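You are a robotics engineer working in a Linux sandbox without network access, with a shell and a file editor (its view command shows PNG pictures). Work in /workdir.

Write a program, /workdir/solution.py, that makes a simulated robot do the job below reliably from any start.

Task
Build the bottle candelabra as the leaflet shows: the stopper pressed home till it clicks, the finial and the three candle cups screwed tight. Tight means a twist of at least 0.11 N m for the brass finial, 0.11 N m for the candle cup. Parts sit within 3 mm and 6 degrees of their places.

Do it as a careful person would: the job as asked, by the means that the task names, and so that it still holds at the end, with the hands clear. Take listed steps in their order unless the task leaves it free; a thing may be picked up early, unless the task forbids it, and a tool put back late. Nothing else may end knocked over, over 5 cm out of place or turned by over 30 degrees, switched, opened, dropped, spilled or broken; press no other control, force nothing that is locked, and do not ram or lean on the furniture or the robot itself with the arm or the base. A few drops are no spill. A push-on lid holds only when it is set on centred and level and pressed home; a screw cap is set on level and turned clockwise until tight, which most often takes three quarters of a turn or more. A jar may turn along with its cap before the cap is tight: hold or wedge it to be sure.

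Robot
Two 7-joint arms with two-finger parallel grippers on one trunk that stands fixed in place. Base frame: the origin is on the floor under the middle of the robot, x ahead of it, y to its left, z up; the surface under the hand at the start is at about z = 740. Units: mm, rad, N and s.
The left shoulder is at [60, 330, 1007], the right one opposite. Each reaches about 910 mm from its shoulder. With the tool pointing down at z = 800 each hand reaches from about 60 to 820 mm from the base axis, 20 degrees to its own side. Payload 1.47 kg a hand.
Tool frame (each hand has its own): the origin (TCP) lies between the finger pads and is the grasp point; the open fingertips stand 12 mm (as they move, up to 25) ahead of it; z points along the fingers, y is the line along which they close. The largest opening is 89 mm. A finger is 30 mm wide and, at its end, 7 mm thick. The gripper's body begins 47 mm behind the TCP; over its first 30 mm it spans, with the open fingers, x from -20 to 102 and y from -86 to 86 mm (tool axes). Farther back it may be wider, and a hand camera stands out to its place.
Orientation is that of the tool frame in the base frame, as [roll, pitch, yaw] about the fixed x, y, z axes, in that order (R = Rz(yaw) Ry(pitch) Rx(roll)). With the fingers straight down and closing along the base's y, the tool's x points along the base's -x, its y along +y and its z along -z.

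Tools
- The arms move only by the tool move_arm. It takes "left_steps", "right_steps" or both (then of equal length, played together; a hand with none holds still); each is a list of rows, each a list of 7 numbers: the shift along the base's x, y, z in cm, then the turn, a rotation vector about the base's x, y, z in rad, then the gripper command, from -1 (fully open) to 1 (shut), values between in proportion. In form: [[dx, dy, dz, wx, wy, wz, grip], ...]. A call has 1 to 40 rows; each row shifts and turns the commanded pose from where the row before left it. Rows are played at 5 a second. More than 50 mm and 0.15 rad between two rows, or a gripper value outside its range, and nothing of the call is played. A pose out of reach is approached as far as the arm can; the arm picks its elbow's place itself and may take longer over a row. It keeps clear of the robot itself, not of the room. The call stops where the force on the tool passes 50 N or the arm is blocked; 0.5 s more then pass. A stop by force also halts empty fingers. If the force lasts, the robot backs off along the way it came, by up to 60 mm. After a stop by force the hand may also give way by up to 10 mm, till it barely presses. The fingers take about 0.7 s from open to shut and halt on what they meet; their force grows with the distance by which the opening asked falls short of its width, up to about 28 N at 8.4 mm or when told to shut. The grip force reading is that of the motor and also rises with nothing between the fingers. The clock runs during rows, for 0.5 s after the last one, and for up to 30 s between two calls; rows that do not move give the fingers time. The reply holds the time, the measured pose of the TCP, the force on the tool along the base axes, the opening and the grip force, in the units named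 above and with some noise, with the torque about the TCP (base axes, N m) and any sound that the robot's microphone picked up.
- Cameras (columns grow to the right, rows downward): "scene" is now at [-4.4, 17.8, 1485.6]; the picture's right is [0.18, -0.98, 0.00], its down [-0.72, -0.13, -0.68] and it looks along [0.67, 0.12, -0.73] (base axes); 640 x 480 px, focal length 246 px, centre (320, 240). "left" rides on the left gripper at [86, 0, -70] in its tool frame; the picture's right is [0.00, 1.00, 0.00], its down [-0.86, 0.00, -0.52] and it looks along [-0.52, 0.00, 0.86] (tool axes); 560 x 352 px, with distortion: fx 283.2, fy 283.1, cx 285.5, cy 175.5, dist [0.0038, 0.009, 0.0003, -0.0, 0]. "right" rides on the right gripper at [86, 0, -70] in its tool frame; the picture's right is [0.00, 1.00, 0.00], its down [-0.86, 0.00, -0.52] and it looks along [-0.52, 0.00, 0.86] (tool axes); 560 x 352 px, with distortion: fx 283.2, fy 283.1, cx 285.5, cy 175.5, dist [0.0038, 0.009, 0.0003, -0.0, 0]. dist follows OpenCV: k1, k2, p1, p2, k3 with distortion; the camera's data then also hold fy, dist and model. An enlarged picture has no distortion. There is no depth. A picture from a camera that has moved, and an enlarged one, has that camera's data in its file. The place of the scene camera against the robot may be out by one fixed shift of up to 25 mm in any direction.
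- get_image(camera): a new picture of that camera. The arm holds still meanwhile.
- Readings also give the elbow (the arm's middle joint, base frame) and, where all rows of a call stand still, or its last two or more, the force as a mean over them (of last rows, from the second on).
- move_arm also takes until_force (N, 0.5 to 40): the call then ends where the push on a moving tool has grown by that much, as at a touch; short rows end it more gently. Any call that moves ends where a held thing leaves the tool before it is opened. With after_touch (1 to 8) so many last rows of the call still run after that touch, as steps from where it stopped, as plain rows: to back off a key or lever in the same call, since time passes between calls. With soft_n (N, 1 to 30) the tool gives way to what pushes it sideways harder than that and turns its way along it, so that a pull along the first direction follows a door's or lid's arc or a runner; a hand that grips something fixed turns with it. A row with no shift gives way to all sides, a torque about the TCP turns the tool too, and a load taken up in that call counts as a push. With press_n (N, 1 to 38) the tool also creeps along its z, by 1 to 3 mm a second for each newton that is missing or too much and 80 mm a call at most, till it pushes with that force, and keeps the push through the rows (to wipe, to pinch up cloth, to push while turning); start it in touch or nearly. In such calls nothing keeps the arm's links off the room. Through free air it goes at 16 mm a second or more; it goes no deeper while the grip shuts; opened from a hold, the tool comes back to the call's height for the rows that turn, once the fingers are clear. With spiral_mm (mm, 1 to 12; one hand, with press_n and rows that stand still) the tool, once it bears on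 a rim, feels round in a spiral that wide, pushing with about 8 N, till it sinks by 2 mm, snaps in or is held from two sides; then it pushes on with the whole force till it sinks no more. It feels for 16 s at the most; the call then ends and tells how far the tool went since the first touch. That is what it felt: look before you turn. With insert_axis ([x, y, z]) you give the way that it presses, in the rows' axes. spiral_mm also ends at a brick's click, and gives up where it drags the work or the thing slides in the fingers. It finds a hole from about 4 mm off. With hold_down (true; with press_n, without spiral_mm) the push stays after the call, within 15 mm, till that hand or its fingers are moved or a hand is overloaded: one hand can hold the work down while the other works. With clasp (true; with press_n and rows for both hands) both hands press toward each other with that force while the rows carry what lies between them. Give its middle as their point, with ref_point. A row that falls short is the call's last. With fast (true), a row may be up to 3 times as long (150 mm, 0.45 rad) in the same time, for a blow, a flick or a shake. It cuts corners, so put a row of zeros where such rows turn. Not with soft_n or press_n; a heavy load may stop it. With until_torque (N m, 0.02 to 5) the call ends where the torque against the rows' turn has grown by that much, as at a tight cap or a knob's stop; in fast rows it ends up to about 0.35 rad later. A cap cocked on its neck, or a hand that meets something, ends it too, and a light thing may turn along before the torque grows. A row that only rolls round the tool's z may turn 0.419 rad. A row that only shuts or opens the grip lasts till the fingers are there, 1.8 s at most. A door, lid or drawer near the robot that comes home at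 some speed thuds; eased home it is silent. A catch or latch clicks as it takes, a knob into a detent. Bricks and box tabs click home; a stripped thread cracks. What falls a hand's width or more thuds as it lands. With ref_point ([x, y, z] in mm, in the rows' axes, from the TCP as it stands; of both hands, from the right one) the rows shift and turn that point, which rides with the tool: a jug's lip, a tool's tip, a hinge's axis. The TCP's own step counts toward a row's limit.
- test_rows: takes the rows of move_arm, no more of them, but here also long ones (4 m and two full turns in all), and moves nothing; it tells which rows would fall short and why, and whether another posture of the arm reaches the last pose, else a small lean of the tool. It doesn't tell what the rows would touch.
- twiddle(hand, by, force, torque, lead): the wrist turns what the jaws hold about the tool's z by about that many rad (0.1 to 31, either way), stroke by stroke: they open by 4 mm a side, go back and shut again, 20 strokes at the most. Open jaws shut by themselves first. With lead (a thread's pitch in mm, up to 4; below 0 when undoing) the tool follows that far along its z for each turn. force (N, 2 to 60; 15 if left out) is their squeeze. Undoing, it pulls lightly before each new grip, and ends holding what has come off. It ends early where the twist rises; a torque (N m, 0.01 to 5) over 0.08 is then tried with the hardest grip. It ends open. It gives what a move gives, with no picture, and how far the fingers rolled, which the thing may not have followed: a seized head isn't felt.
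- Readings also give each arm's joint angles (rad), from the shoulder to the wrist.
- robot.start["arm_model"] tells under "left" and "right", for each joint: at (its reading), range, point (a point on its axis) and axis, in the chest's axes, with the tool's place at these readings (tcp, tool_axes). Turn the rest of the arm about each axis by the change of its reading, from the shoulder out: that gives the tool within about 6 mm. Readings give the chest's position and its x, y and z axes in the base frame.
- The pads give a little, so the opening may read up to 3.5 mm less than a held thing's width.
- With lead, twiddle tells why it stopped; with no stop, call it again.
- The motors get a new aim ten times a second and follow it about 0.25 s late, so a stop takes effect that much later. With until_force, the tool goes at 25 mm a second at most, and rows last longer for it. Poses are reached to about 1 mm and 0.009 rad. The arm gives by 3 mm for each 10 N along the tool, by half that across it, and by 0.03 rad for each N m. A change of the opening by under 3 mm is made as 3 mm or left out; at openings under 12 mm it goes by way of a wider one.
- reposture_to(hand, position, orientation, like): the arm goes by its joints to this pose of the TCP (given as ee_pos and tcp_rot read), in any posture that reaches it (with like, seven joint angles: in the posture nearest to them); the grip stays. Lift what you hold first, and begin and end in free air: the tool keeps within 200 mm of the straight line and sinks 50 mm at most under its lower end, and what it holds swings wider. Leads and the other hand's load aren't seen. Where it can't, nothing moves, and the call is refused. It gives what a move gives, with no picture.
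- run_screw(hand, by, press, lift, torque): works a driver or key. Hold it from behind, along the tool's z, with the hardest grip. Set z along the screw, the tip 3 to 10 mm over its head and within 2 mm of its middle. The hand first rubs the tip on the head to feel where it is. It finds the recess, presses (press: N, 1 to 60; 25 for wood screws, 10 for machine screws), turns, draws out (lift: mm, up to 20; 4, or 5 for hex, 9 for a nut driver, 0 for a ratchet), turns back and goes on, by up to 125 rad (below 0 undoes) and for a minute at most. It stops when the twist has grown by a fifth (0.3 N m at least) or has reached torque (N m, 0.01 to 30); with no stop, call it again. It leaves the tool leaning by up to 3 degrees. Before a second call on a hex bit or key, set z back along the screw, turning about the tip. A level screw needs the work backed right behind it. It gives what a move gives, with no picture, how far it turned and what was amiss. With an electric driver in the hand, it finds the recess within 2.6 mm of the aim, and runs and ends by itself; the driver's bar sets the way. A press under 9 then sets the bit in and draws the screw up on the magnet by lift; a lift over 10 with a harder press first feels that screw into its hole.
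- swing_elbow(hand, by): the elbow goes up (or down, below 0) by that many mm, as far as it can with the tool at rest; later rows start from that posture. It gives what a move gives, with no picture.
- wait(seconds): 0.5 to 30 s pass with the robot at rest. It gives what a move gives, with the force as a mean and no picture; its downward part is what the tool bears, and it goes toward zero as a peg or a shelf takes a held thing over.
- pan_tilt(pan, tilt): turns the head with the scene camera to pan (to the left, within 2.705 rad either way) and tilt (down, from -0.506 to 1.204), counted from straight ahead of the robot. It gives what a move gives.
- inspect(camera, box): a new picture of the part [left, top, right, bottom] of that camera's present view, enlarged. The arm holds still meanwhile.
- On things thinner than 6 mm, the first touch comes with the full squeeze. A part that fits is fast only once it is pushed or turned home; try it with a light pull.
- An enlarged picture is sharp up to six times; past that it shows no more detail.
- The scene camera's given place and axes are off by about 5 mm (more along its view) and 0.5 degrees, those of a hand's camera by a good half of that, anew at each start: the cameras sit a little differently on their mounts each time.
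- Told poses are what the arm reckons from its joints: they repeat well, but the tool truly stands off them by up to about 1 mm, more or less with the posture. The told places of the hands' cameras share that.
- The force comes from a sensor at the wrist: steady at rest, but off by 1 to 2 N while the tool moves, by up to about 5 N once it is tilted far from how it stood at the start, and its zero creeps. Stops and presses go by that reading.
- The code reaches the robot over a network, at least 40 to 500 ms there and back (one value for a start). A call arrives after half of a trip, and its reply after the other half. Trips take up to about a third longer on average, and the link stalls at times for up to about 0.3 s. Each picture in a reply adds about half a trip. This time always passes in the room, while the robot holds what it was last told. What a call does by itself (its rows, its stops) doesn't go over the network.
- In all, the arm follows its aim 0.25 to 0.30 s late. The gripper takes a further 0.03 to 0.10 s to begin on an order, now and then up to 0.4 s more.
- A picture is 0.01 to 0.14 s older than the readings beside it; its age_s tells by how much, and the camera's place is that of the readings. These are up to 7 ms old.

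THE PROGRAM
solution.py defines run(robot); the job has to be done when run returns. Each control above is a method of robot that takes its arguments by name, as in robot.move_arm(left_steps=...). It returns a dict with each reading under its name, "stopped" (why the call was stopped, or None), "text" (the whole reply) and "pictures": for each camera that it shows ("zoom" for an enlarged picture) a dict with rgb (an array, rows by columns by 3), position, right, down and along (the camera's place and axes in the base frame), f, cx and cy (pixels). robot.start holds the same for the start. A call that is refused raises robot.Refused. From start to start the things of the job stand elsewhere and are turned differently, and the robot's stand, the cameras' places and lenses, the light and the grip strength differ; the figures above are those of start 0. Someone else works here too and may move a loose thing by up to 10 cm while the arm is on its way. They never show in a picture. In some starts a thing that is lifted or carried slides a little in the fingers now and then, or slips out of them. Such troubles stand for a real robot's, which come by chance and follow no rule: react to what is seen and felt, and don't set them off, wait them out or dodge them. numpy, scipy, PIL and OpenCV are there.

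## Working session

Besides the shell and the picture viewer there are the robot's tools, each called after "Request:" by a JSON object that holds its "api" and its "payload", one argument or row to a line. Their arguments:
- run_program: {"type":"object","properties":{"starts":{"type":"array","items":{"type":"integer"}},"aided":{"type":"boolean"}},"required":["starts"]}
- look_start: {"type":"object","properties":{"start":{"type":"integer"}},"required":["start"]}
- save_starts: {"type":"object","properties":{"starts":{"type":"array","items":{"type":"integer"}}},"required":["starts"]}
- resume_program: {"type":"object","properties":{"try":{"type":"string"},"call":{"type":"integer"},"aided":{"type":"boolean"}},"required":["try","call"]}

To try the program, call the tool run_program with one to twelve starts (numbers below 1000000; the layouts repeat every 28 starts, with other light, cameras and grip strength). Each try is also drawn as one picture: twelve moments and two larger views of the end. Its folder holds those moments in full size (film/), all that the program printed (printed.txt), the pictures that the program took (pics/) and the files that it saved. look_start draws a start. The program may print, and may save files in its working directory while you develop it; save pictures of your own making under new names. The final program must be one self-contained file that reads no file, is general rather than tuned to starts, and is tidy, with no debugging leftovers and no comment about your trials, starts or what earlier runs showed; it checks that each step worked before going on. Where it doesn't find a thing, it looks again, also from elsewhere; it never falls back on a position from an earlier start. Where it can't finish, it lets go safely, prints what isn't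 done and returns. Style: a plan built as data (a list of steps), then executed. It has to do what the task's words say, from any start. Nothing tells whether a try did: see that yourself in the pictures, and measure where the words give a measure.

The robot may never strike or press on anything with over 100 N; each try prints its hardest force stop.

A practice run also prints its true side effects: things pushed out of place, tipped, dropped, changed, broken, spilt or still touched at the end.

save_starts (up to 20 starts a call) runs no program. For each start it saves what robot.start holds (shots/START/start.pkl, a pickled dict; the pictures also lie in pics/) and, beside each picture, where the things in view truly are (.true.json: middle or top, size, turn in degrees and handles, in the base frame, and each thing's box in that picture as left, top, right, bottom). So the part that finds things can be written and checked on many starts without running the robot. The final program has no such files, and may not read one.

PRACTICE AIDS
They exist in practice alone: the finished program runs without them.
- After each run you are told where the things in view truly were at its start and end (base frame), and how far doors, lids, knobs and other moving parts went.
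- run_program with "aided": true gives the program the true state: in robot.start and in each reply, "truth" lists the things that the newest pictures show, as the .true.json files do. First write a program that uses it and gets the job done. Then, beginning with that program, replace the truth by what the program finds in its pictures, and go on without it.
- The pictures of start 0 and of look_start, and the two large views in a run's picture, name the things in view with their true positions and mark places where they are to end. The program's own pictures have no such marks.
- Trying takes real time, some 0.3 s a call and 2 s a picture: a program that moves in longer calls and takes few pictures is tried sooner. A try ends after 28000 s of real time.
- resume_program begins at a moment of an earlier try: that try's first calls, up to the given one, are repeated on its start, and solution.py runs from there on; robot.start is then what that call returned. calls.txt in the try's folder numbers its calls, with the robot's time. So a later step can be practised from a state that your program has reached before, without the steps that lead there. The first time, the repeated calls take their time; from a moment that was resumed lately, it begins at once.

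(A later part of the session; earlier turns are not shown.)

```bash
cd /workdir && wc -l src/* dev/*.py && cat dev/build.py && ls runs | tail -12
```

```text
    40 src/00_head.py
    90 src/10_shapes.py
    35 src/11_parts.py
   227 src/20_vision.py
    59 src/22_search.py
    40 src/28_arm.py
   278 src/30_hands.py
    64 src/40_kit.py
   302 src/50_bench.py
   273 src/55_handling.py
   210 src/60_job.py
    45 src/70_plan.py
     6 dev/build.py
    81 dev/bundle.py
    15 dev/cond.py
    26 dev/e1.py
    30 dev/e10.py
    31 dev/e11.py
    39 dev/e12.py
    11 dev/e13.py
   149 dev/e14.py
    38 dev/e15.py
    16 dev/e16.py
    37 dev/e2.py
    41 dev/e3.py
    26 dev/e4.py
    39 dev/e5.py
    17 dev/e6.py
    11 dev/e7.py
    20 dev/e8.py
    40 dev/e9.py
   100 dev/harness.py
    36 dev/hook_drop.py
    17 dev/ikem.py
    36 dev/kin.py
    88 dev/lib0.py
    91 dev/lib1.py
    24 dev/mock0.py
    45 dev/mock1.py
   126 dev/mock2.py
    11 dev/montage.py
   207 dev/old_vision.py
    25 dev/rect.py
    10 dev/slides.py
    61 dev/vis.py
  3213 total
import glob,sys
src=''.join(open(f).read() for f in sorted(glob.glob('/workdir/src/*.py')))
if len(sys.argv)>1:
    src+=open('/workdir/dev/harness.py').read()
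    for a in sys.argv[2:]: src+='\n'+(open(a).read() if a.endswith('.py') else a)+'\n'
open('/workdir/solution.py','w').write(src)
031_start0
031_start11
031_start3
031_start4
032_start13
032_start14
032_start15
032_start16
033_start17
033_start18
033_start19
033_start20
```

```bash
cd /workdir && cat src/00_head.py src/10_shapes.py src/11_parts.py
```

```text
"""Builds the bottle candelabra of the leaflet.

Every part is a turned body of known profile. It is found by laying that
profile's edges over a picture, first in a coarse search and then in a
least-squares fit. PLAN, at the end of the file, lists the steps.
Units are mm, degrees, N and N m unless a name says otherwise.
"""
from dataclasses import dataclass, field, replace
from functools import cache
from itertools import islice, product

import cv2
import numpy as np
from scipy.ndimage import maximum_filter1d
from scipy.spatial.distance import cdist
from scipy.spatial.transform import Rotation

UP = np.array([0.0, 0.0, 1.0])


def heading(azimuth):
    return np.stack([np.cos(np.radians(azimuth)), np.sin(np.radians(azimuth)), 0.0 * azimuth], -1)


def unit(v):
    return v / np.maximum(np.linalg.norm(v, axis=-1, keepdims=True), 1e-9)


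def turn(axis, degrees):
    return Rotation.from_rotvec(np.radians(degrees) * unit(np.asarray(axis, float))).as_matrix()


def level(v):
    return np.array([v[0], v[1], 0.0])


def wrap(degrees, period=360.0):
    return (degrees + period / 2) % period - period / 2


# ---------------------------------------------------------------- the parts' shapes

class Shape:
    """A set of cone rings. A profile runs from the bottom, up the outside, to the inside.

    Its points are (radius, height, drawn); drawn says whether the circle
    there shows as a line even where it isn't part of the contour.
    """

    def __init__(self, *solids):
        rings, corners = [], []
        for profile, origin, axis in solids:
            axis = unit(np.asarray(axis, float))
            points = np.array(profile, float)
            normals = unit(np.diff(points[:, :2], axis=0))[:, ::-1] * [1, -1]
            for (r0, z0, _), (r1, z1, _) in zip(points, points[1:]):
                rings.append([*origin, *axis, r0, z0, r1, z1 if z1 != z0 else z0 + 0.02])
            for point, before, after in zip(points[1:], normals, normals[1:]):
                corners.append([*origin, *axis, *point, *before, *after])
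        self.rings, self.corners = np.array(rings), np.array(corners)
        self.core = self.rings[:, :3] + self.rings[:, 3:6] * self.rings[:, [7, 9]].mean(1, keepdims=True)
        self.core[:, :2] += 0.3 * self.rings[:, [6, 8]].sum(1, keepdims=True) * heading(137 * np.arange(len(rings)))[:, :2]
        which, share = spread_over(np.abs(self.rings[:, 9] - self.rings[:, 7]) / 8)
        which = np.r_[which, np.tile(np.arange(len(rings)), 2)]
        share = np.r_[share[:, 0], np.repeat([0, 1], len(rings))][:, None]
        r, z = np.split((1 - share) * self.rings[which, 6:8] + share * self.rings[which, 8:], 2, axis=1)
        self.hoops = np.unique(np.c_[self.rings[which, :3] + z * self.rings[which, 3:6], self.rings[which, 3:6], r], axis=0)
        self.height = float(self.hoops[:, 2].max())
        self.radius = float((np.hypot(*self.hoops[:, :2].T) + self.hoops[:, 6]).max())

    def outline(self, eye, spacing):
        """Points, tangents and outward normals of the lines that an eye may see."""
        return [np.concatenate(pair) for pair in zip(self.circles(eye, spacing), self.flanks(eye, spacing))]

    def circles(self, eye, spacing):
        which, share = spread_over(np.maximum(2, 2 * np.pi * self.corners[:, 6] / spacing))
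        origin, axis, r, z, drawn, before, after = np.split(self.corners[which], [3, 6, 7, 8, 9, 11], axis=1)
        u = unit(np.cross(axis, [0.6, 0.8, 0.0]))
        out = np.cos(2 * np.pi * share) * u + np.sin(2 * np.pi * share) * np.cross(axis, u)
        points = origin + z * axis + r * out
        before, after = (n[:, :1] * out + n[:, 1:] * axis for n in (before, after))
        facing = [(n * (eye - points)).sum(1) > 0 for n in (before, after)]
        keep = (facing[0] != facing[1]) | (facing[0] & (drawn[:, 0] > 0))
        return points[keep], np.cross(axis, out)[keep], unit(before + after)[keep]

    def flanks(self, eye, spacing):
        origin, axis, r0, z0, r1, z1 = np.split(np.tile(self.rings, (2, 1)), [3, 6, 7, 8, 9], axis=1)
        side = np.repeat([[-1], [1]], len(self.rings), axis=0)
        length = np.hypot(r1 - r0, z1 - z0)
        nr, nz = (z1 - z0) / length, (r0 - r1) / length
        height = ((eye - origin) * axis).sum(1, keepdims=True)
        aside = eye - origin - height * axis
        cosine = (r0 - nz * (height - z0) / nr) / (np.linalg.norm(aside, axis=1, keepdims=True) + 1e-6)
        out = cosine * unit(aside) + side * np.sqrt(np.maximum(1 - cosine ** 2, 0)) * np.cross(axis, unit(aside))
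        start, along = origin + z0 * axis + r0 * out, (r1 - r0) * out + (z1 - z0) * axis
        seen = np.linalg.norm(np.cross(along, unit(eye - start)), axis=1) / spacing
        which, share = spread_over(np.where((nr[:, 0] > 0.05) & (np.abs(cosine[:, 0]) < 1), seen + 0.7, 0))
        return start[which] + share * along[which], unit(along)[which], (nr * out + nz * axis)[which]

    def hides(self, points, eye):
        """For each point: does the shape lie between it and the eye?"""
        origin, axis = self.rings[:, :3], self.rings[:, 3:6]
        r0, z0, r1, z1 = self.rings[:, 6:].T
        slope = (r1 - r0) / (z1 - z0)
        ray, far = unit(eye - points), np.linalg.norm(eye - points, axis=1, keepdims=True)
        start = points[:, None] - origin
        z, dz = (start * axis).sum(2), ray @ axis.T
        r, dr = r0 + slope * (z - z0), slope * dz
        a = 1 - dz ** 2 - dr ** 2
        b = (start * ray[:, None]).sum(2) - z * dz - r * dr
        root = b ** 2 - a * ((start ** 2).sum(2) - z ** 2 - r ** 2)
        hit = np.zeros(root.shape, bool)
        for sign in (-1, 1):
            t = (-b + sign * np.sqrt(np.maximum(root, 0))) / np.where(a == 0, 1e-12, a)
            share = (z + t * dz - z0) / (z1 - z0)
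            hit |= (root > 0) & (t > 0.1) & (t < far) & (share >= 0) & (share <= 1)
        return hit.any(1)


def spread_over(counts):
    """Indices repeated by their counts, and for each its even share of the way from 0 to 1."""
    counts = counts.astype(int)
    which = np.repeat(np.arange(len(counts)), counts)
    return which, ((np.arange(len(which)) - (np.cumsum(counts) - counts)[which] + 0.5) / counts[which])[:, None]


def lathe(*profile, at=(0, 0, 0), axis=(0, 0, 1)):
    return profile, at, axis


def bracket_shape():
    solids = [lathe((3.6, 0, 0), (12.6, 0, 1), (12.6, 16, 1), (3.6, 16, 1), (3.6, 0, 0))]
    bends = [(11, 9), (28, 5.2), (44, 4.1), (59, 6.1), (68.5, 13), (ARM, 21)]
    for arm in map(heading, (0, 120, 240)):
        knots = [r * arm + z * UP for r, z in bends]
        for a, b in zip(knots, knots[1:]):
            solids.append(lathe((3.3, 0, 0), (3.3, np.linalg.norm(b - a), 0), at=a, axis=b - a))
        solids.append(lathe(*STUD_PROFILE, at=ARM * arm))
    return Shape(*solids)


ARM = 72.0
STUD_PROFILE = (3.3, 20, 0), (10, 25.5, 0), (10, 28, 1), (2.9, 28, 1), (2.9, 35.6, 0), (2, 37, 1), (0, 37, 0)
STUD = Shape(lathe(*STUD_PROFILE))
FOOT = Shape(lathe((0, 0, 0), (74.8, 0, 1), (74.9, 11.9, 0), (70.5, 16.4, 0), (46.5, 23, 0), (38, 35.1, 1),
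                   (31.4, 35.1, 1), (29.6, 33.4, 0), (29.6, 10.4, 1), (0, 10.4, 0)))
BOTTLE = Shape(lathe((0, 0, 0), (26.5, 0, 0), (28.9, 4.4, 0), (29.2, 31.6, 1), (29.3, 45.7, 1), (29.3, 58.1, 1),
                     (29.4, 74, 1), (28.9, 86.7, 1), (25.8, 96, 0), (21.4, 104, 1), (15, 122.6, 1), (12.3, 133.4, 0),
                     (13.7, 136.3, 0), (13.7, 140.5, 0), (12.1, 143.4, 0), (13.1, 147.2, 0), (11.7, 150, 0),
                     (0, 150, 0)))
STOPPER = Shape(lathe((0, 0, 0), (6.6, 0, 1), (8.2, 3, 0), (8.2, 22, 0), (14.9, 22, 1), (14.9, 32.5, 1), (12.6, 33.8, 0),
                      (2.9, 33.8, 1), (2.9, 54.3, 0), (2, 55.8, 1), (0, 55.8, 0)))
BRACKET = bracket_shape()
FINIAL = Shape(lathe((0, 0, 0), (9, 0, 1), (11.2, 1.8, 0), (11, 14.2, 1), (7.9, 16, 0), (5.5, 16.2, 1),
                     (6.5, 21.8, 0), (4.9, 28.2, 0), (0, 32.2, 0)))
PAN = Shape(lathe((3.5, 0, 0), (20.9, 0, 1), (23.9, 3.3, 0), (23.9, 10.8, 1), (22.6, 10.8, 1), (22.6, 4, 0),
                  (19.5, 2.2, 0), (3.5, 2.2, 1), (3.5, 0, 0)))
CUP = Shape(lathe((0, 0, 0), (8.9, 0, 1), (9.2, 7.2, 0), (12.9, 12.5, 1), (12.9, 30.5, 0), (13.5, 33.4, 1),
                  (10.9, 33.4, 1), (9.8, 31, 0), (9.7, 13.6, 1), (0, 13.6, 0)))
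CANDLE = Shape(lathe((0, 0, 0), (8, 0, 1), (9.3, 2, 0), (9.3, 66.4, 1), (4.5, 70.1, 0), (0.7, 70.6, 0),
                     (0.7, 77.2, 1), (0, 77.2, 0)))
FINGER_EDGES = [((-11, -0.15, -0.7), (11, -0.15, -0.7)), ((-15.1, 0, -33), (-15.1, 0, -4)),
                ((15.1, 7.05, -16), (15.1, 7.05, -3)), ((15, 2.3, -1.3), (15, 6.3, -1.3))]
```

```bash
cd /workdir && cat src/20_vision.py src/22_search.py src/28_arm.py
```

```text
# ---------------------------------------------------------------- seeing

@dataclass(eq=False)
class Body:
    """A shape at a place: p is the middle of its bottom, R its axes."""
    shape: Shape
    p: np.ndarray
    R: np.ndarray = field(default_factory=lambda: np.eye(3))
    match: float = 0.0

    @property
    def axis(self):
        return self.R[:, 2]

    @property
    def lean(self):
        return float(np.degrees(np.arccos(np.clip(self.R[2, 2], -1, 1))))

    @property
    def stands(self):
        return self.lean < 25

    @property
    def lies(self):
        return 25 <= self.lean <= 155

    @property
    def yaw(self):
        return float(np.degrees(np.arctan2(self.R[1, 0], self.R[0, 0])))

    @property
    def middle(self):
        return self.at(self.shape.height / 2)

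    def at(self, height):
        return self.p + height * self.axis

    def shifted(self, shift):
        return replace(self, p=self.p + shift)

    def turned(self, R, about):
        return replace(self, p=about + R @ (self.p - about), R=R @ self.R)

    def upright(self, height):
        """The body stood up over or under its middle, with its bottom at that height."""
        return Body(self.shape, level(self.middle) + height * UP, turn(UP, self.yaw))

    def flipped(self):
        return self.turned(turn(self.R[:, 1], 180), self.middle)

    def out_of(self, p, R):
        """The body, given in the frame (p, R), in the frame that p and R are given in."""
        return replace(self, p=p + R @ self.p, R=R @ self.R)

    def within(self, p, R):
        return self.out_of(-p @ R, R.T)

    def discs(self):
        """Rows of x, y, radius, bottom and top that together cover the body."""
        centres, axes, radii = np.split(self.shape.hoops, [3, 6], axis=1)
        centres = self.p + centres @ self.R.T
        rise = radii[:, 0] * np.sqrt(np.maximum(1 - (axes @ self.R[2]) ** 2, 0))
        return np.c_[centres[:, :2], radii, centres[:, 2] - rise, centres[:, 2] + rise]

    @property
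    def lowest(self):
        return float(self.discs()[:, 3].min())

    def resting_on(self, height):
        return self.shifted((height - self.lowest) * UP)

    def hides(self, points, eye):
        return self.shape.hides((points - self.p) @ self.R, (eye - self.p) @ self.R)


def distance(body, other):
    return float(np.linalg.norm(body.middle - other.middle))


@dataclass(eq=False)
class Block:
    """A box from low to high in the frame (p, R): a stand-in for a finger."""
    p: np.ndarray
    R: np.ndarray
    low: tuple
    high: tuple

    def hides(self, points, eye):
        start = (points - self.p) @ self.R
        ray = (eye - points) @ self.R + 1e-9
        a, b = (self.low - start) / ray, (self.high - start) / ray
        return np.maximum(np.minimum(a, b).max(1), 0) < np.minimum(np.maximum(a, b).min(1), 1)


def finger_reach(opening):
    """How far the fingertips stand ahead of the TCP."""
    return float(np.interp(opening, [0, 14, 30, 40, 48, 55, 70, 89], [24.2, 24.8, 24.4, 23.6, 22.8, 21.7, 18, 11.9]))


def finger_blocks(p, R, opening):
    tip, blocks = finger_reach(opening), []
    for half_width, inner, outer, front, back in ((15.7, -0.7, 8, -0.7, 50), (13, 7, 15, 13, 50), (20, 4, 45, 36, 75)):
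        for side in (-1, 1):
            low, high = sorted(side * (opening / 2 + y) for y in (inner, outer))
            blocks.append(Block(p, R, (-half_width, low, tip - back), (half_width, high, tip - front)))
    return blocks


def fingertips(opening):
    """The straight edges of both fingertips, in the tool frame."""
    edges = []
    for side in (-1, 1):
        for ends in FINGER_EDGES:
            a, b = (np.array([x, side * (opening / 2 + y), finger_reach(opening) + z]) for x, y, z in ends)
            edges.append(lathe((0.01, 0, 0), (0.01, np.linalg.norm(b - a), 0), (0, 0, 0), at=a, axis=b - a))
    return Shape(*edges)


class View:
    """One undistorted picture, taken from eye; the rows of axes are its right, down and along."""

    def __init__(self, picture, eye, axes, screens=()):
        self.rgb = cv2.GaussianBlur(np.asarray(picture["rgb"], np.float32), (0, 0), 0.8)
        self.channels = np.dstack([self.rgb, 200 * np.ptp(self.rgb, axis=2) / (self.rgb.max(2) + 30)])
        self.f, self.centre = float(picture["f"]), np.array([picture["cx"], picture["cy"]]) - 0.5
        self.eye, self.axes, self.screens = eye, axes, list(screens)

    def project(self, points):
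        local = (points - self.eye) @ self.axes.T
        return self.centre + self.f * local[..., :2] / np.maximum(local[..., 2:], 1.0)

    def inside(self, pixels, margin=0):
        rows, columns = self.rgb.shape[:2]
        return ((pixels >= margin) & (pixels <= np.array([columns, rows]) - 1 - margin)).all(-1)

    def ground_point(self, height):
        """Where the ray through the middle of the picture comes down to that height."""
        ray = np.r_[(np.array(self.rgb.shape[1::-1]) / 2 - self.centre) / self.f, 1] @ self.axes
        return self.eye + ray * (height - self.eye[2]) / ray[2]

    def pixel_size(self, point):
        return max(float((point - self.eye) @ self.axes[2]), 1.0) / self.f

    def lines(self, body, others=(), spacing=4.0, whole=False):
        """The body's edge points (in its own frame) and their normals in the picture.

        They are those in sight, or with whole all that the body doesn't hide itself.
        """
        own, tangents, normals = body.shape.outline((self.eye - body.p) @ body.R,
                                                    spacing * self.pixel_size(body.middle))
        points = body.p + own @ body.R.T
        pixels = self.project(points)
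        keep = np.flatnonzero(self.inside(pixels, 3) | whole)
        lifted = points + 0.25 * normals @ body.R.T
        for screen in [body] if whole else [body, *others, *self.screens]:
            keep = keep[~screen.hides(lifted[keep], self.eye)]
        along = unit(self.project(points[keep] + 0.1 * tangents[keep] @ body.R.T) - pixels[keep])
        return own[keep], along[:, ::-1] * [1, -1]

    def edge_offsets(self, pixels, normals, reach):
        """How far along each normal the best edge within reach lies, and how clear it is (0 to 1)."""
        steps = np.arange(-reach - 1, reach + 1.01, 0.5)
        line = pixels[:, None] + steps[:, None] * normals[:, None]
        along = normals[:, None, ::-1] * [1, -1]
        colour = sum(sample(self.channels, line + k * along) for k in (-1.5, 0, 1.5)) / 3
        slope = np.linalg.norm(colour[:, 2:] - colour[:, :-2], axis=2)
        left, middle, right = slope[:, :-2], slope[:, 1:-1], slope[:, 2:]
        clear = ((middle > left) & (middle >= right)) * middle ** 2 / (middle ** 2 + FAINT_EDGE ** 2)
        merit = clear * middle ** 0.3 * np.exp(-0.5 * (steps[2:-2] / (0.7 * reach)) ** 2)
        best = np.arange(len(pixels)), merit.argmax(1)
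        bend = np.minimum(left[best] - 2 * middle[best] + right[best], -1e-6)
        shift = np.clip(0.25 * (left[best] - right[best]) / bend, -0.25, 0.25)
        return steps[2:-2][best[1]] + shift, clear[best]


FAINT_EDGE = 4.0


def sample(image, pixels, border=cv2.BORDER_REPLICATE):
    pixels = pixels.astype(np.float32)
    return cv2.remap(image, pixels[..., 0], pixels[..., 1], cv2.INTER_LINEAR, borderMode=border)


def fit(view, body, slack, others=(), start=1.5):
    """The body, moved till its edges lie on those of the view; its match is the share of them that was found.

    slack tells how far it may be off: sideways, in height, in lean and in yaw.
    The edges are first sought within start, then nearer and nearer.
    """
    side, height, lean, yaw = slack
    spread = np.array([side, side, height, *np.radians([lean, lean, yaw])])
    size = view.pixel_size(body.middle)
    widest = float(np.clip(start / size, 2.5, 30))
    moved = np.zeros(6)
    for reach in np.round(2 * np.geomspace(widest, 1.8, 5 + int(widest / 5))) / 2:
        own, normals = view.lines(body, others)
        if len(own) < 8:
            return replace(body, match=0.0)
        arms = own @ body.R.T
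        local = (body.p + arms - view.eye) @ view.axes.T
        offsets, clear = view.edge_offsets(view.project(body.p + arms), normals, reach)
        by_shift = np.c_[normals, -(normals * local[:, :2]).sum(1) / local[:, 2]] * view.f / local[:, 2:] @ view.axes
        matrix = np.c_[by_shift, np.cross(arms - body.shape.height / 2 * body.axis, by_shift)]
        noise = np.hypot(0.4, 0.08 / size) * np.sqrt(max(len(own), 20) / 20)
        step = np.zeros(6)
        for width in (0.6 * reach, 0.4 * reach, 0.3 * reach):
            weighted = matrix.T * clear / (1 + ((offsets - matrix @ step) / width) ** 2) ** 2 / noise ** 2
            step = np.linalg.solve(weighted @ matrix + np.diag(spread ** -2.0), weighted @ offsets - moved / spread ** 2)
        moved += step
        hits = (np.abs(offsets - matrix @ step) < 1.0) & (clear > 0.4)
        body = body.turned(Rotation.from_rotvec(step[3:]).as_matrix(), body.middle).shifted(step[:3])
    return replace(body, match=float(hits.sum() / max(len(hits), 25)))


def best_fit(view, body, slack, others=(), start=1.5):
    """Like fit, but also more narrowly and from places round about: rims have double edges that a fit may mix up."""
    best = fit(view, body, slack, others, start)
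    shifts = start * 0.7 * np.r_[heading(np.arange(0, 360, 60)), [UP, -UP]] * [1, 1, min(slack[1], 1)]
    for guess, reach in [(body, start / 3)] + [(body.shifted(shift), start) for shift in shifts]:
        if best.match > 0.92:
            break
        other = fit(view, guess, slack, others, reach)
        if other.match > best.match + 0.03:
            best = other
    return best


def edge_field(view, blur):
    """Per pixel, the direction of the edges nearby, as the cosine and sine of twice their normal's angle."""
    smooth = cv2.GaussianBlur(view.channels, (0, 0), max(0.3, blur / 2.5))
    gx, gy = (cv2.Sobel(smooth, -1, *order, scale=max(1.4, blur) / 8) for order in ((1, 0), (0, 1)))
    xx, yy, xy = ((a * b).sum(2) for a, b in ((gx, gx), (gy, gy), (gx, gy)))
    directions = np.dstack([xx - yy, 2 * xy]) / (xx + yy + (2.5 * FAINT_EDGE) ** 2)[..., None]
    return cv2.GaussianBlur(directions, (0, 0), max(0.6, blur / 2.5))


def colour_mask(view, colour):
    hsv = cv2.cvtColor(view.rgb / 255, cv2.COLOR_RGB2HSV)
    hsv[..., 0] = wrap(hsv[..., 0])
    return ((hsv >= colour[0]) & (hsv <= colour[1])).all(2).astype(np.float32)


def search(view, poses, colour, centre, radius, count):
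    """The likeliest places within radius of centre for any of these bodies, each kept at its height and turn."""
    centre = np.array([*centre[:2], poses[0].middle[2]])
    step = float(np.clip(poses[0].shape.radius / 9, 1.6, 3.5))
    size = float(np.clip(view.pixel_size(centre), 0.15, 1.5))
    directions, mask = edge_field(view, step / size), colour_mask(view, colour)
    half = int(min(radius, 0.15 * view.f * size, 40 * step) / step) + 1
    offsets = step * np.mgrid[-half:half + 1, -half:half + 1, :1].reshape(3, -1).T
    pitch = (2 * half + 1) * step
    rings = int(radius / pitch + 0.5)
    found = []
    for tile in centre + pitch * np.mgrid[-rings:rings + 1, -rings:rings + 1, :1].reshape(3, -1).T:
        grid = tile + offsets
        grid = grid[view.inside(view.project(grid)) & (np.linalg.norm(grid - centre, axis=1) < radius)]
        for screen in view.screens:
            grid = grid[~screen.hides(grid, view.eye)]
        for pose in poses if len(grid) else ():
            shifts = (grid - pose.middle) * [1, 1, 0]
            core = pose.p + pose.shape.core @ pose.R.T
            shares = sample(mask, view.project(core + shifts[:, None]), cv2.BORDER_CONSTANT).mean(1)
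            shifts, shares = shifts[shares > 0.35], shares[shares > 0.35]
            if not len(shifts):
                continue
            body = replace(pose, p=pose.p + shifts.mean(0))
            own, normals = view.lines(body, spacing=max(4.0, 2 * step / size), whole=True)
            twice = np.c_[normals[:, 0] ** 2 - normals[:, 1] ** 2, 2 * normals[:, 0] * normals[:, 1]]
            pixels = view.project(pose.p + own @ pose.R.T + shifts[:, None])
            scores = (sample(directions, pixels, cv2.BORDER_CONSTANT) * twice).sum(2).mean(1) * np.sqrt(shares)
            for _ in range(3):
                best = scores.argmax()
                found.append(replace(pose, p=pose.p + shifts[best], match=float(scores[best])))
                scores[np.linalg.norm(shifts - shifts[best], axis=1) < 6 * step] = -1
    return apart([body for body in found if body.match > 0.12], 5 * step)[:count]


def apart(bodies, gap):
    """The bodies, best match first, without those that lie within gap of a better one."""
    kept = []
    for body in sorted(bodies, key=lambda b: -b.match):
        if all(np.linalg.norm(level(body.middle - other.middle)) > gap for other in kept):
            kept.append(body)
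    return kept



# ---------------------------------------------------------------- the arms

ELBOW_UP = [0.0, 0.3, 0.0, 1.8, 0.0, 0.7, 0.0]                      # joint angles, rad
EASY_RANGES = np.array([[-2.1, 2.1], [-1.0, 1.6], [-1.4, 1.4], [0.65, 3.0], [-1.8, 1.8], [-1.5, 2.8], [-3.0, 3.0]])
ELBOW_OUT = 150.0


class Arm:
    """A model of an arm's joints. It follows a way as the robot does, with the least motion of the joints."""

    def __init__(self, model, chest):
        self.zero, self.axes, self.points = np.array(model["at"]), unit(np.array(model["axis"])), chest + model["point"]
        self.tool = chest + model["tcp"], np.transpose(model["tool_axes"])
        self.shoulder = self.points[0]

    def posed(self, angles):
        """The joints' points and axes, and the tool's place and axes."""
        R, shift, joints = np.eye(3), np.zeros(3), []
        spins = Rotation.from_rotvec(self.axes * (angles - self.zero)[:, None]).as_matrix()
        for point, axis, spin in zip(self.points, self.axes, spins):
            joints.append((shift + R @ point, R @ axis))
            R = R @ spin
            shift = joints[-1][0] - R @ point
        return *np.swapaxes(joints, 0, 1), shift + R @ self.tool[0], R @ self.tool[1]

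    def strain(self, angles, poses):
        """Over 1 if on that way a joint leaves its easy range, the elbow swings far out or the tool falls short."""
        worst = 0.0
        for pose in poses:
            for _ in range(4):
                points, axes, p, R = self.posed(angles)
                jacobian = np.c_[np.cross(axes, p - points) / 1000, axes].T
                error = np.r_[(pose.p - p) / 1000, Rotation.from_matrix(pose.R @ R.T).as_rotvec()]
                angles = angles + jacobian.T @ np.linalg.solve(jacobian @ jacobian.T + 4e-4 * np.eye(6), error)
            bent = np.abs(2 * angles - EASY_RANGES.sum(1)) / np.ptp(EASY_RANGES, axis=1)
            out = (abs(points[3, 1]) - abs(self.shoulder[1])) / ELBOW_OUT
            worst = max(worst, *bent, out, 200 * np.linalg.norm(error))
        return worst
```

```bash
cd /workdir && cat src/30_hands.py src/40_kit.py
```

```text
# ---------------------------------------------------------------- the hands

SHOULDERS = {"left": np.array([60.0, 330.0, 1007.0]), "right": np.array([60.0, -330.0, 1007.0])}
AZIMUTH_RANGES = {"left": (-180, 120), "right": (-120, 180)}
WRIST_BACK, WRIST_REACH = 247.0, 712.0
SOME_ROLL, MOST_ROLL = 0.5, 1.3                     # of the upper arm, rad
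WIDE_OPEN, SHUT, FINGER_WIDTH = 89.0, 0.0, 30.0
ROW_SHIFT, ROW_TURN, CALL_ROWS = 40.0, 7.8, 40
CAMERA_PLACE = np.array([86.0, 0.0, -70.0])
CAMERA_AXES = unit(np.array([[0, 1, 0], [-0.856, 0, -0.517], [-0.517, 0, 0.856]]))
PICTURE_SIZE = np.array([560.0, 352.0])
FOCAL_LENGTH = 283.0
FINGERTIP_BOX = [90, 130, 480, 352]
HAND_BLOCKS = [((-20, -86, -85), (20, 86, -47)), ((20, -22, -95), (106, 22, -48)),      # knuckles, camera
               ((-42, -52, -200), (42, 52, -77)), ((-45, -90, -290), (90, 90, -200))]    # housing, wrist


class Mishap(Exception):
    """A step did not go as it should; it may be tried again."""


@dataclass(eq=False)
class Pose:
    """A tool pose with level jaws: the camera's side faces azimuth, and the fingers swing that way by tilt."""
    p: np.ndarray
    azimuth: float
    tilt: float

    @property
    def R(self):
        return turn(UP, self.azimuth) @ turn([0, -1, 0], self.tilt) @ np.diag([1.0, -1.0, -1.0])

    def shifted(self, shift):
        return replace(self, p=self.p + shift)

    def backed(self, up, back):
        return self.shifted(up * UP - back * heading(self.azimuth))

    def no_lower_than(self, height):
        return self.shifted(max(height - self.p[2], 0) * UP)

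    def swung_to(self, azimuth, about):
        return Pose(about + turn(UP, azimuth - self.azimuth) @ (self.p - about), azimuth, self.tilt)


def line(start, end, row_shift=ROW_SHIFT):
    """The poses, one for each row, that lead straight from start to end."""
    swing, tip = end.azimuth - start.azimuth, end.tilt - start.tilt
    count = int(np.ceil(max(np.linalg.norm(end.p - start.p) / row_shift, np.hypot(swing, tip) / ROW_TURN)))
    return [Pose(start.p + k * (end.p - start.p), start.azimuth + k * swing, start.tilt + k * tip)
            for k in np.arange(1, count + 1) / max(count, 1)]


def helix(start, azimuth, about, pitch=0.0):
    """The poses that swing start round the upright through about, as a screw of that pitch would."""
    count = int(np.ceil(abs(azimuth - start.azimuth) / ROW_TURN))
    return [start.swung_to(a, about).shifted(pitch * (a - start.azimuth) / 360 * UP)
            for a in np.linspace(start.azimuth, azimuth, count + 1)[1:]]


def upright_tilt(held):
    """The tilt at which a body, given in the tool frame, stands upright."""
    return float(np.degrees(np.arctan2(held.axis[0], -held.axis[2])))


@cache
def hand_points(opening):
    """Points all over a hand, in the tool frame."""
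    fingers = [(block.low, block.high, 8) for block in finger_blocks(np.zeros(3), np.eye(3), opening)]
    points = []
    for low, high, spacing in fingers + [(*block, 22) for block in HAND_BLOCKS]:
        ticks = [np.linspace(a, b, int((b - a) / spacing) + 2) for a, b in zip(low, high)]
        grid = np.stack(np.meshgrid(*ticks), -1).reshape(-1, 3)
        points.append(grid[((grid == low) | (grid == high)).sum(1) >= 2])
    return np.concatenate(points)


class Hand:
    """One arm with its gripper and camera.

    held is the body that it carries, in the tool frame. In a tight spot, way_out tells how far up and back it has to go.
    """

    def __init__(self, robot, readings, side):
        self.robot, self.readings, self.side = robot, readings, side
        self.arm = Arm(readings["arm_model"][side], np.array(readings["chest position"]))
        self.camera = CAMERA_PLACE, CAMERA_AXES
        self.opening, self.held, self.way_out = WIDE_OPEN, None, None
        self.aim = self.sent = None
        self.sync()

    def read(self, name):
        return np.array(self.readings[f"{self.side}_{name}"], float)

    @property
    def frame(self):
        return self.read("ee_pos"), Rotation.from_euler("xyz", self.read("tcp_rot")).as_matrix()

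    @property
    def eye(self):
        p, R = self.frame
        return p + R @ self.camera[0]

    @property
    def width(self):
        return float(self.read("width"))

    @property
    def push(self):
        """The upward force on the tool."""
        return float(self.read("ft_force")[2])

    @property
    def roll(self):
        """How far the upper arm is rolled away from having the elbow on top."""
        return abs(self.read("joint angles")[2])

    @property
    def load(self):
        return self.held.out_of(*self.frame)

    @property
    def heard(self):
        return " ".join(row for row in self.readings["text"].splitlines() if row.startswith("heard"))

    def twist(self, about):
        """The torque against a clockwise turn round the upright through about."""
        return float((self.read("torque") + np.cross(self.frame[0] - about, self.read("ft_force")) / 1000)[2])

    def bearing(self, point):
        return float(np.degrees(np.arctan2(*(point - SHOULDERS[self.side])[1::-1])))

    def reaches(self, pose):
        low, high = AZIMUTH_RANGES[self.side]
        wrist = pose.p - WRIST_BACK * pose.R[:, 2]
        handy = abs(pose.tilt) < 5 or abs(pose.azimuth - self.bearing(pose.p)) <= 100
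        return handy and low <= pose.azimuth <= high and np.linalg.norm(wrist - SHOULDERS[self.side]) <= WRIST_REACH

    def routes(self, goal):
        """Lists of poses that lead to goal: the direct one first, then some with a stop on the way."""
        yield [self.aim, goal]
        for share, back, swing, tilt in product((0, 0.5, 1), (0, 110), (0, 35, -35), (70, 42, 15)):
            p = self.aim.p + share * (goal.p - self.aim.p)
            stop = Pose(p - back * heading(self.bearing(p)), self.bearing(p) + swing, tilt)
            if self.reaches(stop.shifted(40 * UP)):
                yield [self.aim, stop, goal]

    def strain(self, poses):
        return self.arm.strain(self.read("joint angles"), poses)

    def sync(self):
        """Takes the measured pose as the one that further rows start from."""
        p, R = self.sent = self.frame
        middle = np.mean(AZIMUTH_RANGES[self.side])
        azimuth = middle + wrap(np.degrees(np.arctan2(R[0, 1], -R[1, 1])) - middle)
        self.aim = Pose(p, azimuth, np.degrees(np.arctan2(R[2, 0], -R[2, 2])))

    def row_for(self, item):
        """The row to a pose, or to an opening. Rows are played rounded, so each makes up for the last one's rest."""
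        shift, twist = np.zeros(3), np.zeros(3)
        if isinstance(item, Pose):
            p, R = self.sent
            shift = np.round((item.p - p) / 10, 2)
            twist = np.round(Rotation.from_matrix(item.R @ R.T).as_rotvec(), 3)
            self.aim, self.sent = item, (p + 10 * shift, Rotation.from_rotvec(twist).as_matrix() @ R)
        else:
            self.opening = item
        return [float(x) for x in (*shift, *twist, 1 - 2 * self.opening / WIDE_OPEN)]

    def call(self, tool, **arguments):
        try:
            self.readings.update(tool(**arguments))
        except self.robot.Refused as refusal:
            self.sync()
            raise Mishap(f"a call was refused: {refusal}") from refusal

    def reposture(self, pose):
        """Goes to pose with the elbow on top: there it is clear of the room, and no joint is near its end."""
        self.call(self.robot.reposture_to, hand=self.side, position=pose.p.tolist(),
                  orientation=Rotation.from_matrix(pose.R).as_euler("xyz").tolist(), like=ELBOW_UP)
        self.sync()
        if self.roll > MOST_ROLL:
            raise Mishap(f"the {self.side} elbow does not come up")

    def raise_elbow(self):
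        """Brings the elbow back on top while the tool stays where it is."""
        if self.roll > SOME_ROLL:
            self.call(self.robot.swing_elbow, hand=self.side, by=200)
            self.sync()

    def play(self, items, **guard):
        """Plays poses and openings in turn; tells whether the guard (until_force, until_torque) ended them."""
        for first in range(0, len(items), CALL_ROWS):
            rows = [self.row_for(item) for item in items[first:first + CALL_ROWS]]
            self.call(self.robot.move_arm, **{f"{self.side}_steps": rows}, **guard)
            stopped, missed = self.readings["stopped"], np.linalg.norm(self.frame[0] - self.aim.p)
            if stopped or (missed > 4 and np.linalg.norm(self.read("ft_force")) < 6):
                self.sync()
            if self.held and self.width < 3:
                self.held = None
                raise Mishap("the part slipped out of the fingers")
            if stopped and guard:
                return True
            if stopped or missed > 35:
                raise Mishap(f"the {self.side} hand did not get there: {stopped or 'out of reach'}")
        return False

    def move(self, pose, row_shift=ROW_SHIFT, **guard):
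        return self.play(line(self.aim, pose, row_shift), **guard)

    def lift(self, height, row_shift=ROW_SHIFT, **guard):
        return self.move(self.aim.shifted(height * UP), row_shift, **guard)

    def settle(self, pose):
        """Moves till the measured pose is the one asked: the joints stick a little."""
        self.move(pose)
        for _ in range(3):
            self.sync()
            if np.linalg.norm(level(pose.p - self.aim.p)) < 0.3 and abs(pose.p[2] - self.aim.p[2]) < 0.7:
                return
            self.move(pose)
        self.sync()

    def ease(self):
        """Takes back what the tool pushes or pulls with."""
        self.move(replace(self.aim, p=self.frame[0]))

    def descend(self, pose, row_shift, force):
        """Goes down to pose unless something bears against the tool; tells how far short it ended."""
        while self.move(pose, row_shift, until_force=force):
            before = self.aim.p[2]
            if self.move(pose, row_shift / 2, until_force=force) and before - self.aim.p[2] < 1.5:
                break
        return self.frame[0][2] - pose.p[2]

    def open(self, opening):
        self.held = None
        self.play([opening])

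    def view(self, box, with_fingers=True):
        self.call(self.robot.inspect, camera=self.side, box=[float(x) for x in box])
        p, R = self.frame
        screens = finger_blocks(p, R, self.width) if with_fingers else ()
        return View(self.readings["pictures"]["zoom"], self.eye, self.camera[1] @ R.T, screens)

    def look_at(self, body, margin):
        """An enlarged view that holds the body and so much round it."""
        p, R = self.frame
        hoops = body.shape.hoops
        local = ((body.p + hoops[:, :3] @ body.R.T - p) @ R - self.camera[0]) @ self.camera[1].T
        scale = FOCAL_LENGTH / np.maximum(local[:, 2:], 20)
        pixels, radii = PICTURE_SIZE / 2 + scale * local[:, :2], scale * (hoops[:, 6:] + margin)
        low, high = np.clip([(pixels - radii).min(0), (pixels + radii).max(0)], 0, PICTURE_SIZE)
        half = PICTURE_SIZE / 2 * np.clip(((high - low + 16) / PICTURE_SIZE).max(), 1 / 6, 1)
        centre = np.clip((low + high) / 2, half, PICTURE_SIZE - half)
        return self.view([*(centre - half), *(centre + half)])

    def calibrate(self):
        """Finds how the camera truly sits on the hand, from where it sees the open fingertips."""
        self.open(WIDE_OPEN)
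        view = self.view(FINGERTIP_BOX, with_fingers=False)
        tips = best_fit(view, Body(fingertips(self.width), *self.frame), (3, 3, 0.3, 0.3), start=5)
        if tips.match < 0.8:
            raise Mishap(f"the {self.side} camera does not see its fingertips")
        self.camera = (view.eye - tips.p) @ tips.R, view.axes @ tips.R

    def discs(self, pose, opening):
        """Like Body.discs, for the hand and its load at that pose."""
        points = pose.p + hand_points(round(opening)) @ pose.R.T
        discs = np.c_[points[:, :2], np.zeros(len(points)), points[:, 2], points[:, 2]]
        return np.r_[discs, self.held.out_of(pose.p, pose.R).discs()] if self.held else discs

    def pose_with_load_at(self, point, azimuth):
        """The pose at which the load stands upright with the middle of its bottom at point."""
        pose = Pose(point, azimuth, upright_tilt(self.held))
        return pose.shifted(-pose.R @ self.held.p)


# ---------------------------------------------------------------- the kit

@dataclass(eq=False)
class Kind:
    """How a part looks and how it is handled."""
    name: str
    colour: tuple           # least and most hue, saturation and value
    side: str               # the hand that fits it
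    width: float            # between the pads
    grip: float             # height of the fingertips over its bottom
    leans: tuple = ()       # the leans in which it may lie after a fall
    waist: float = 0.0      # like grip, for when it lies
    swing: float = -37.0    # the hand's azimuth, counted from the shoulder's bearing
    tilt: float = 0.0
    before: float = 0.0     # how far before its axis it is gripped
    raised: float = 0.0     # how high its holder keeps it over the board
    sunk: float = 0.0       # how much of it the holder hides
    rights_from: float = 5  # the most lean from which it falls upright


@dataclass(eq=False)
class Place:
    """Where a part belongs, in the frame of the part that takes it."""
    shape: Shape
    on: str
    seat: float             # the height of its bottom in the end
    play: float = 0.0       # how much higher it rests before it is pressed or screwed home
    thread: bool = False
    aside: tuple = (0.0, 0.0)


IRON = (-180, 0, 0), (180, 0.6, 0.42)
BRASS = (26, 0.62, 0.15), (62, 1, 1)
RED = (-15, 0.5, 0.1), (14, 1, 1)
TIN = (-180, 0, 0.3), (180, 0.7, 1)
GAUDY = (-180, 0.3, 0), (180, 1, 1)
KINDS = {
    FOOT: Kind("foot", IRON, "left", 150, 0),
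    BOTTLE: Kind("bottle", GAUDY, "left", 26.9, 132, (90,), waist=62),
    STOPPER: Kind("stopper", BRASS, "left", 29.6, 24.5, (71, 90, 119), waist=18, raised=2.4, sunk=21),
    BRACKET: Kind("bracket", IRON, "left", 6.7, -1.5, before=34, raised=8.4),
    FINIAL: Kind("finial", BRASS, "left", 21.5, 4.0, (90, 116), waist=-1),
    PAN: Kind("pan", TIN, "right", 47.2, 2.7, (180,), waist=-10, swing=0, tilt=42, rights_from=82),
    CUP: Kind("cup", BRASS, "right", 25.5, 14.4, (88, 74, 180), waist=8, swing=35, tilt=42),
    CANDLE: Kind("candle", RED, "right", 18.7, 35, (90,), waist=25, swing=0, tilt=42, sunk=15),
}
HOLDERS = {shape: Shape(lathe((0, 0, 0), (radius, 0, 0), (radius, height, 0), (0, height, 0)))
           for shape, radius, height in ((STOPPER, 30, 23), (BRACKET, 13, 8), (CANDLE, 33, 15))}
ARMS = 1, 2, 3
PLACES = {
    "bottle": Place(BOTTLE, "foot", 10.4),
    "stopper": Place(STOPPER, "bottle", 128, play=1.5),
    "bracket": Place(BRACKET, "stopper", 33.8),
    "finial": Place(FINIAL, "stopper", 49.8, play=6, thread=True),
    **{f"stud {n}": Place(STUD, "bracket", 0, aside=ARM * heading(120 * (n - 1))[:2]) for n in ARMS},
    **{f"pan {n}": Place(PAN, f"stud {n}", 28) for n in ARMS},
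    **{f"cup {n}": Place(CUP, f"stud {n}", 30.2, play=6.5, thread=True) for n in ARMS},
    **{f"candle {n}": Place(CANDLE, f"cup {n}", 13.6) for n in ARMS},
}
TABLE_TOP, BOARD_TOP = 740.0, 748.6
FLANGE_TOP = 33.8
PITCH = 1.0
```

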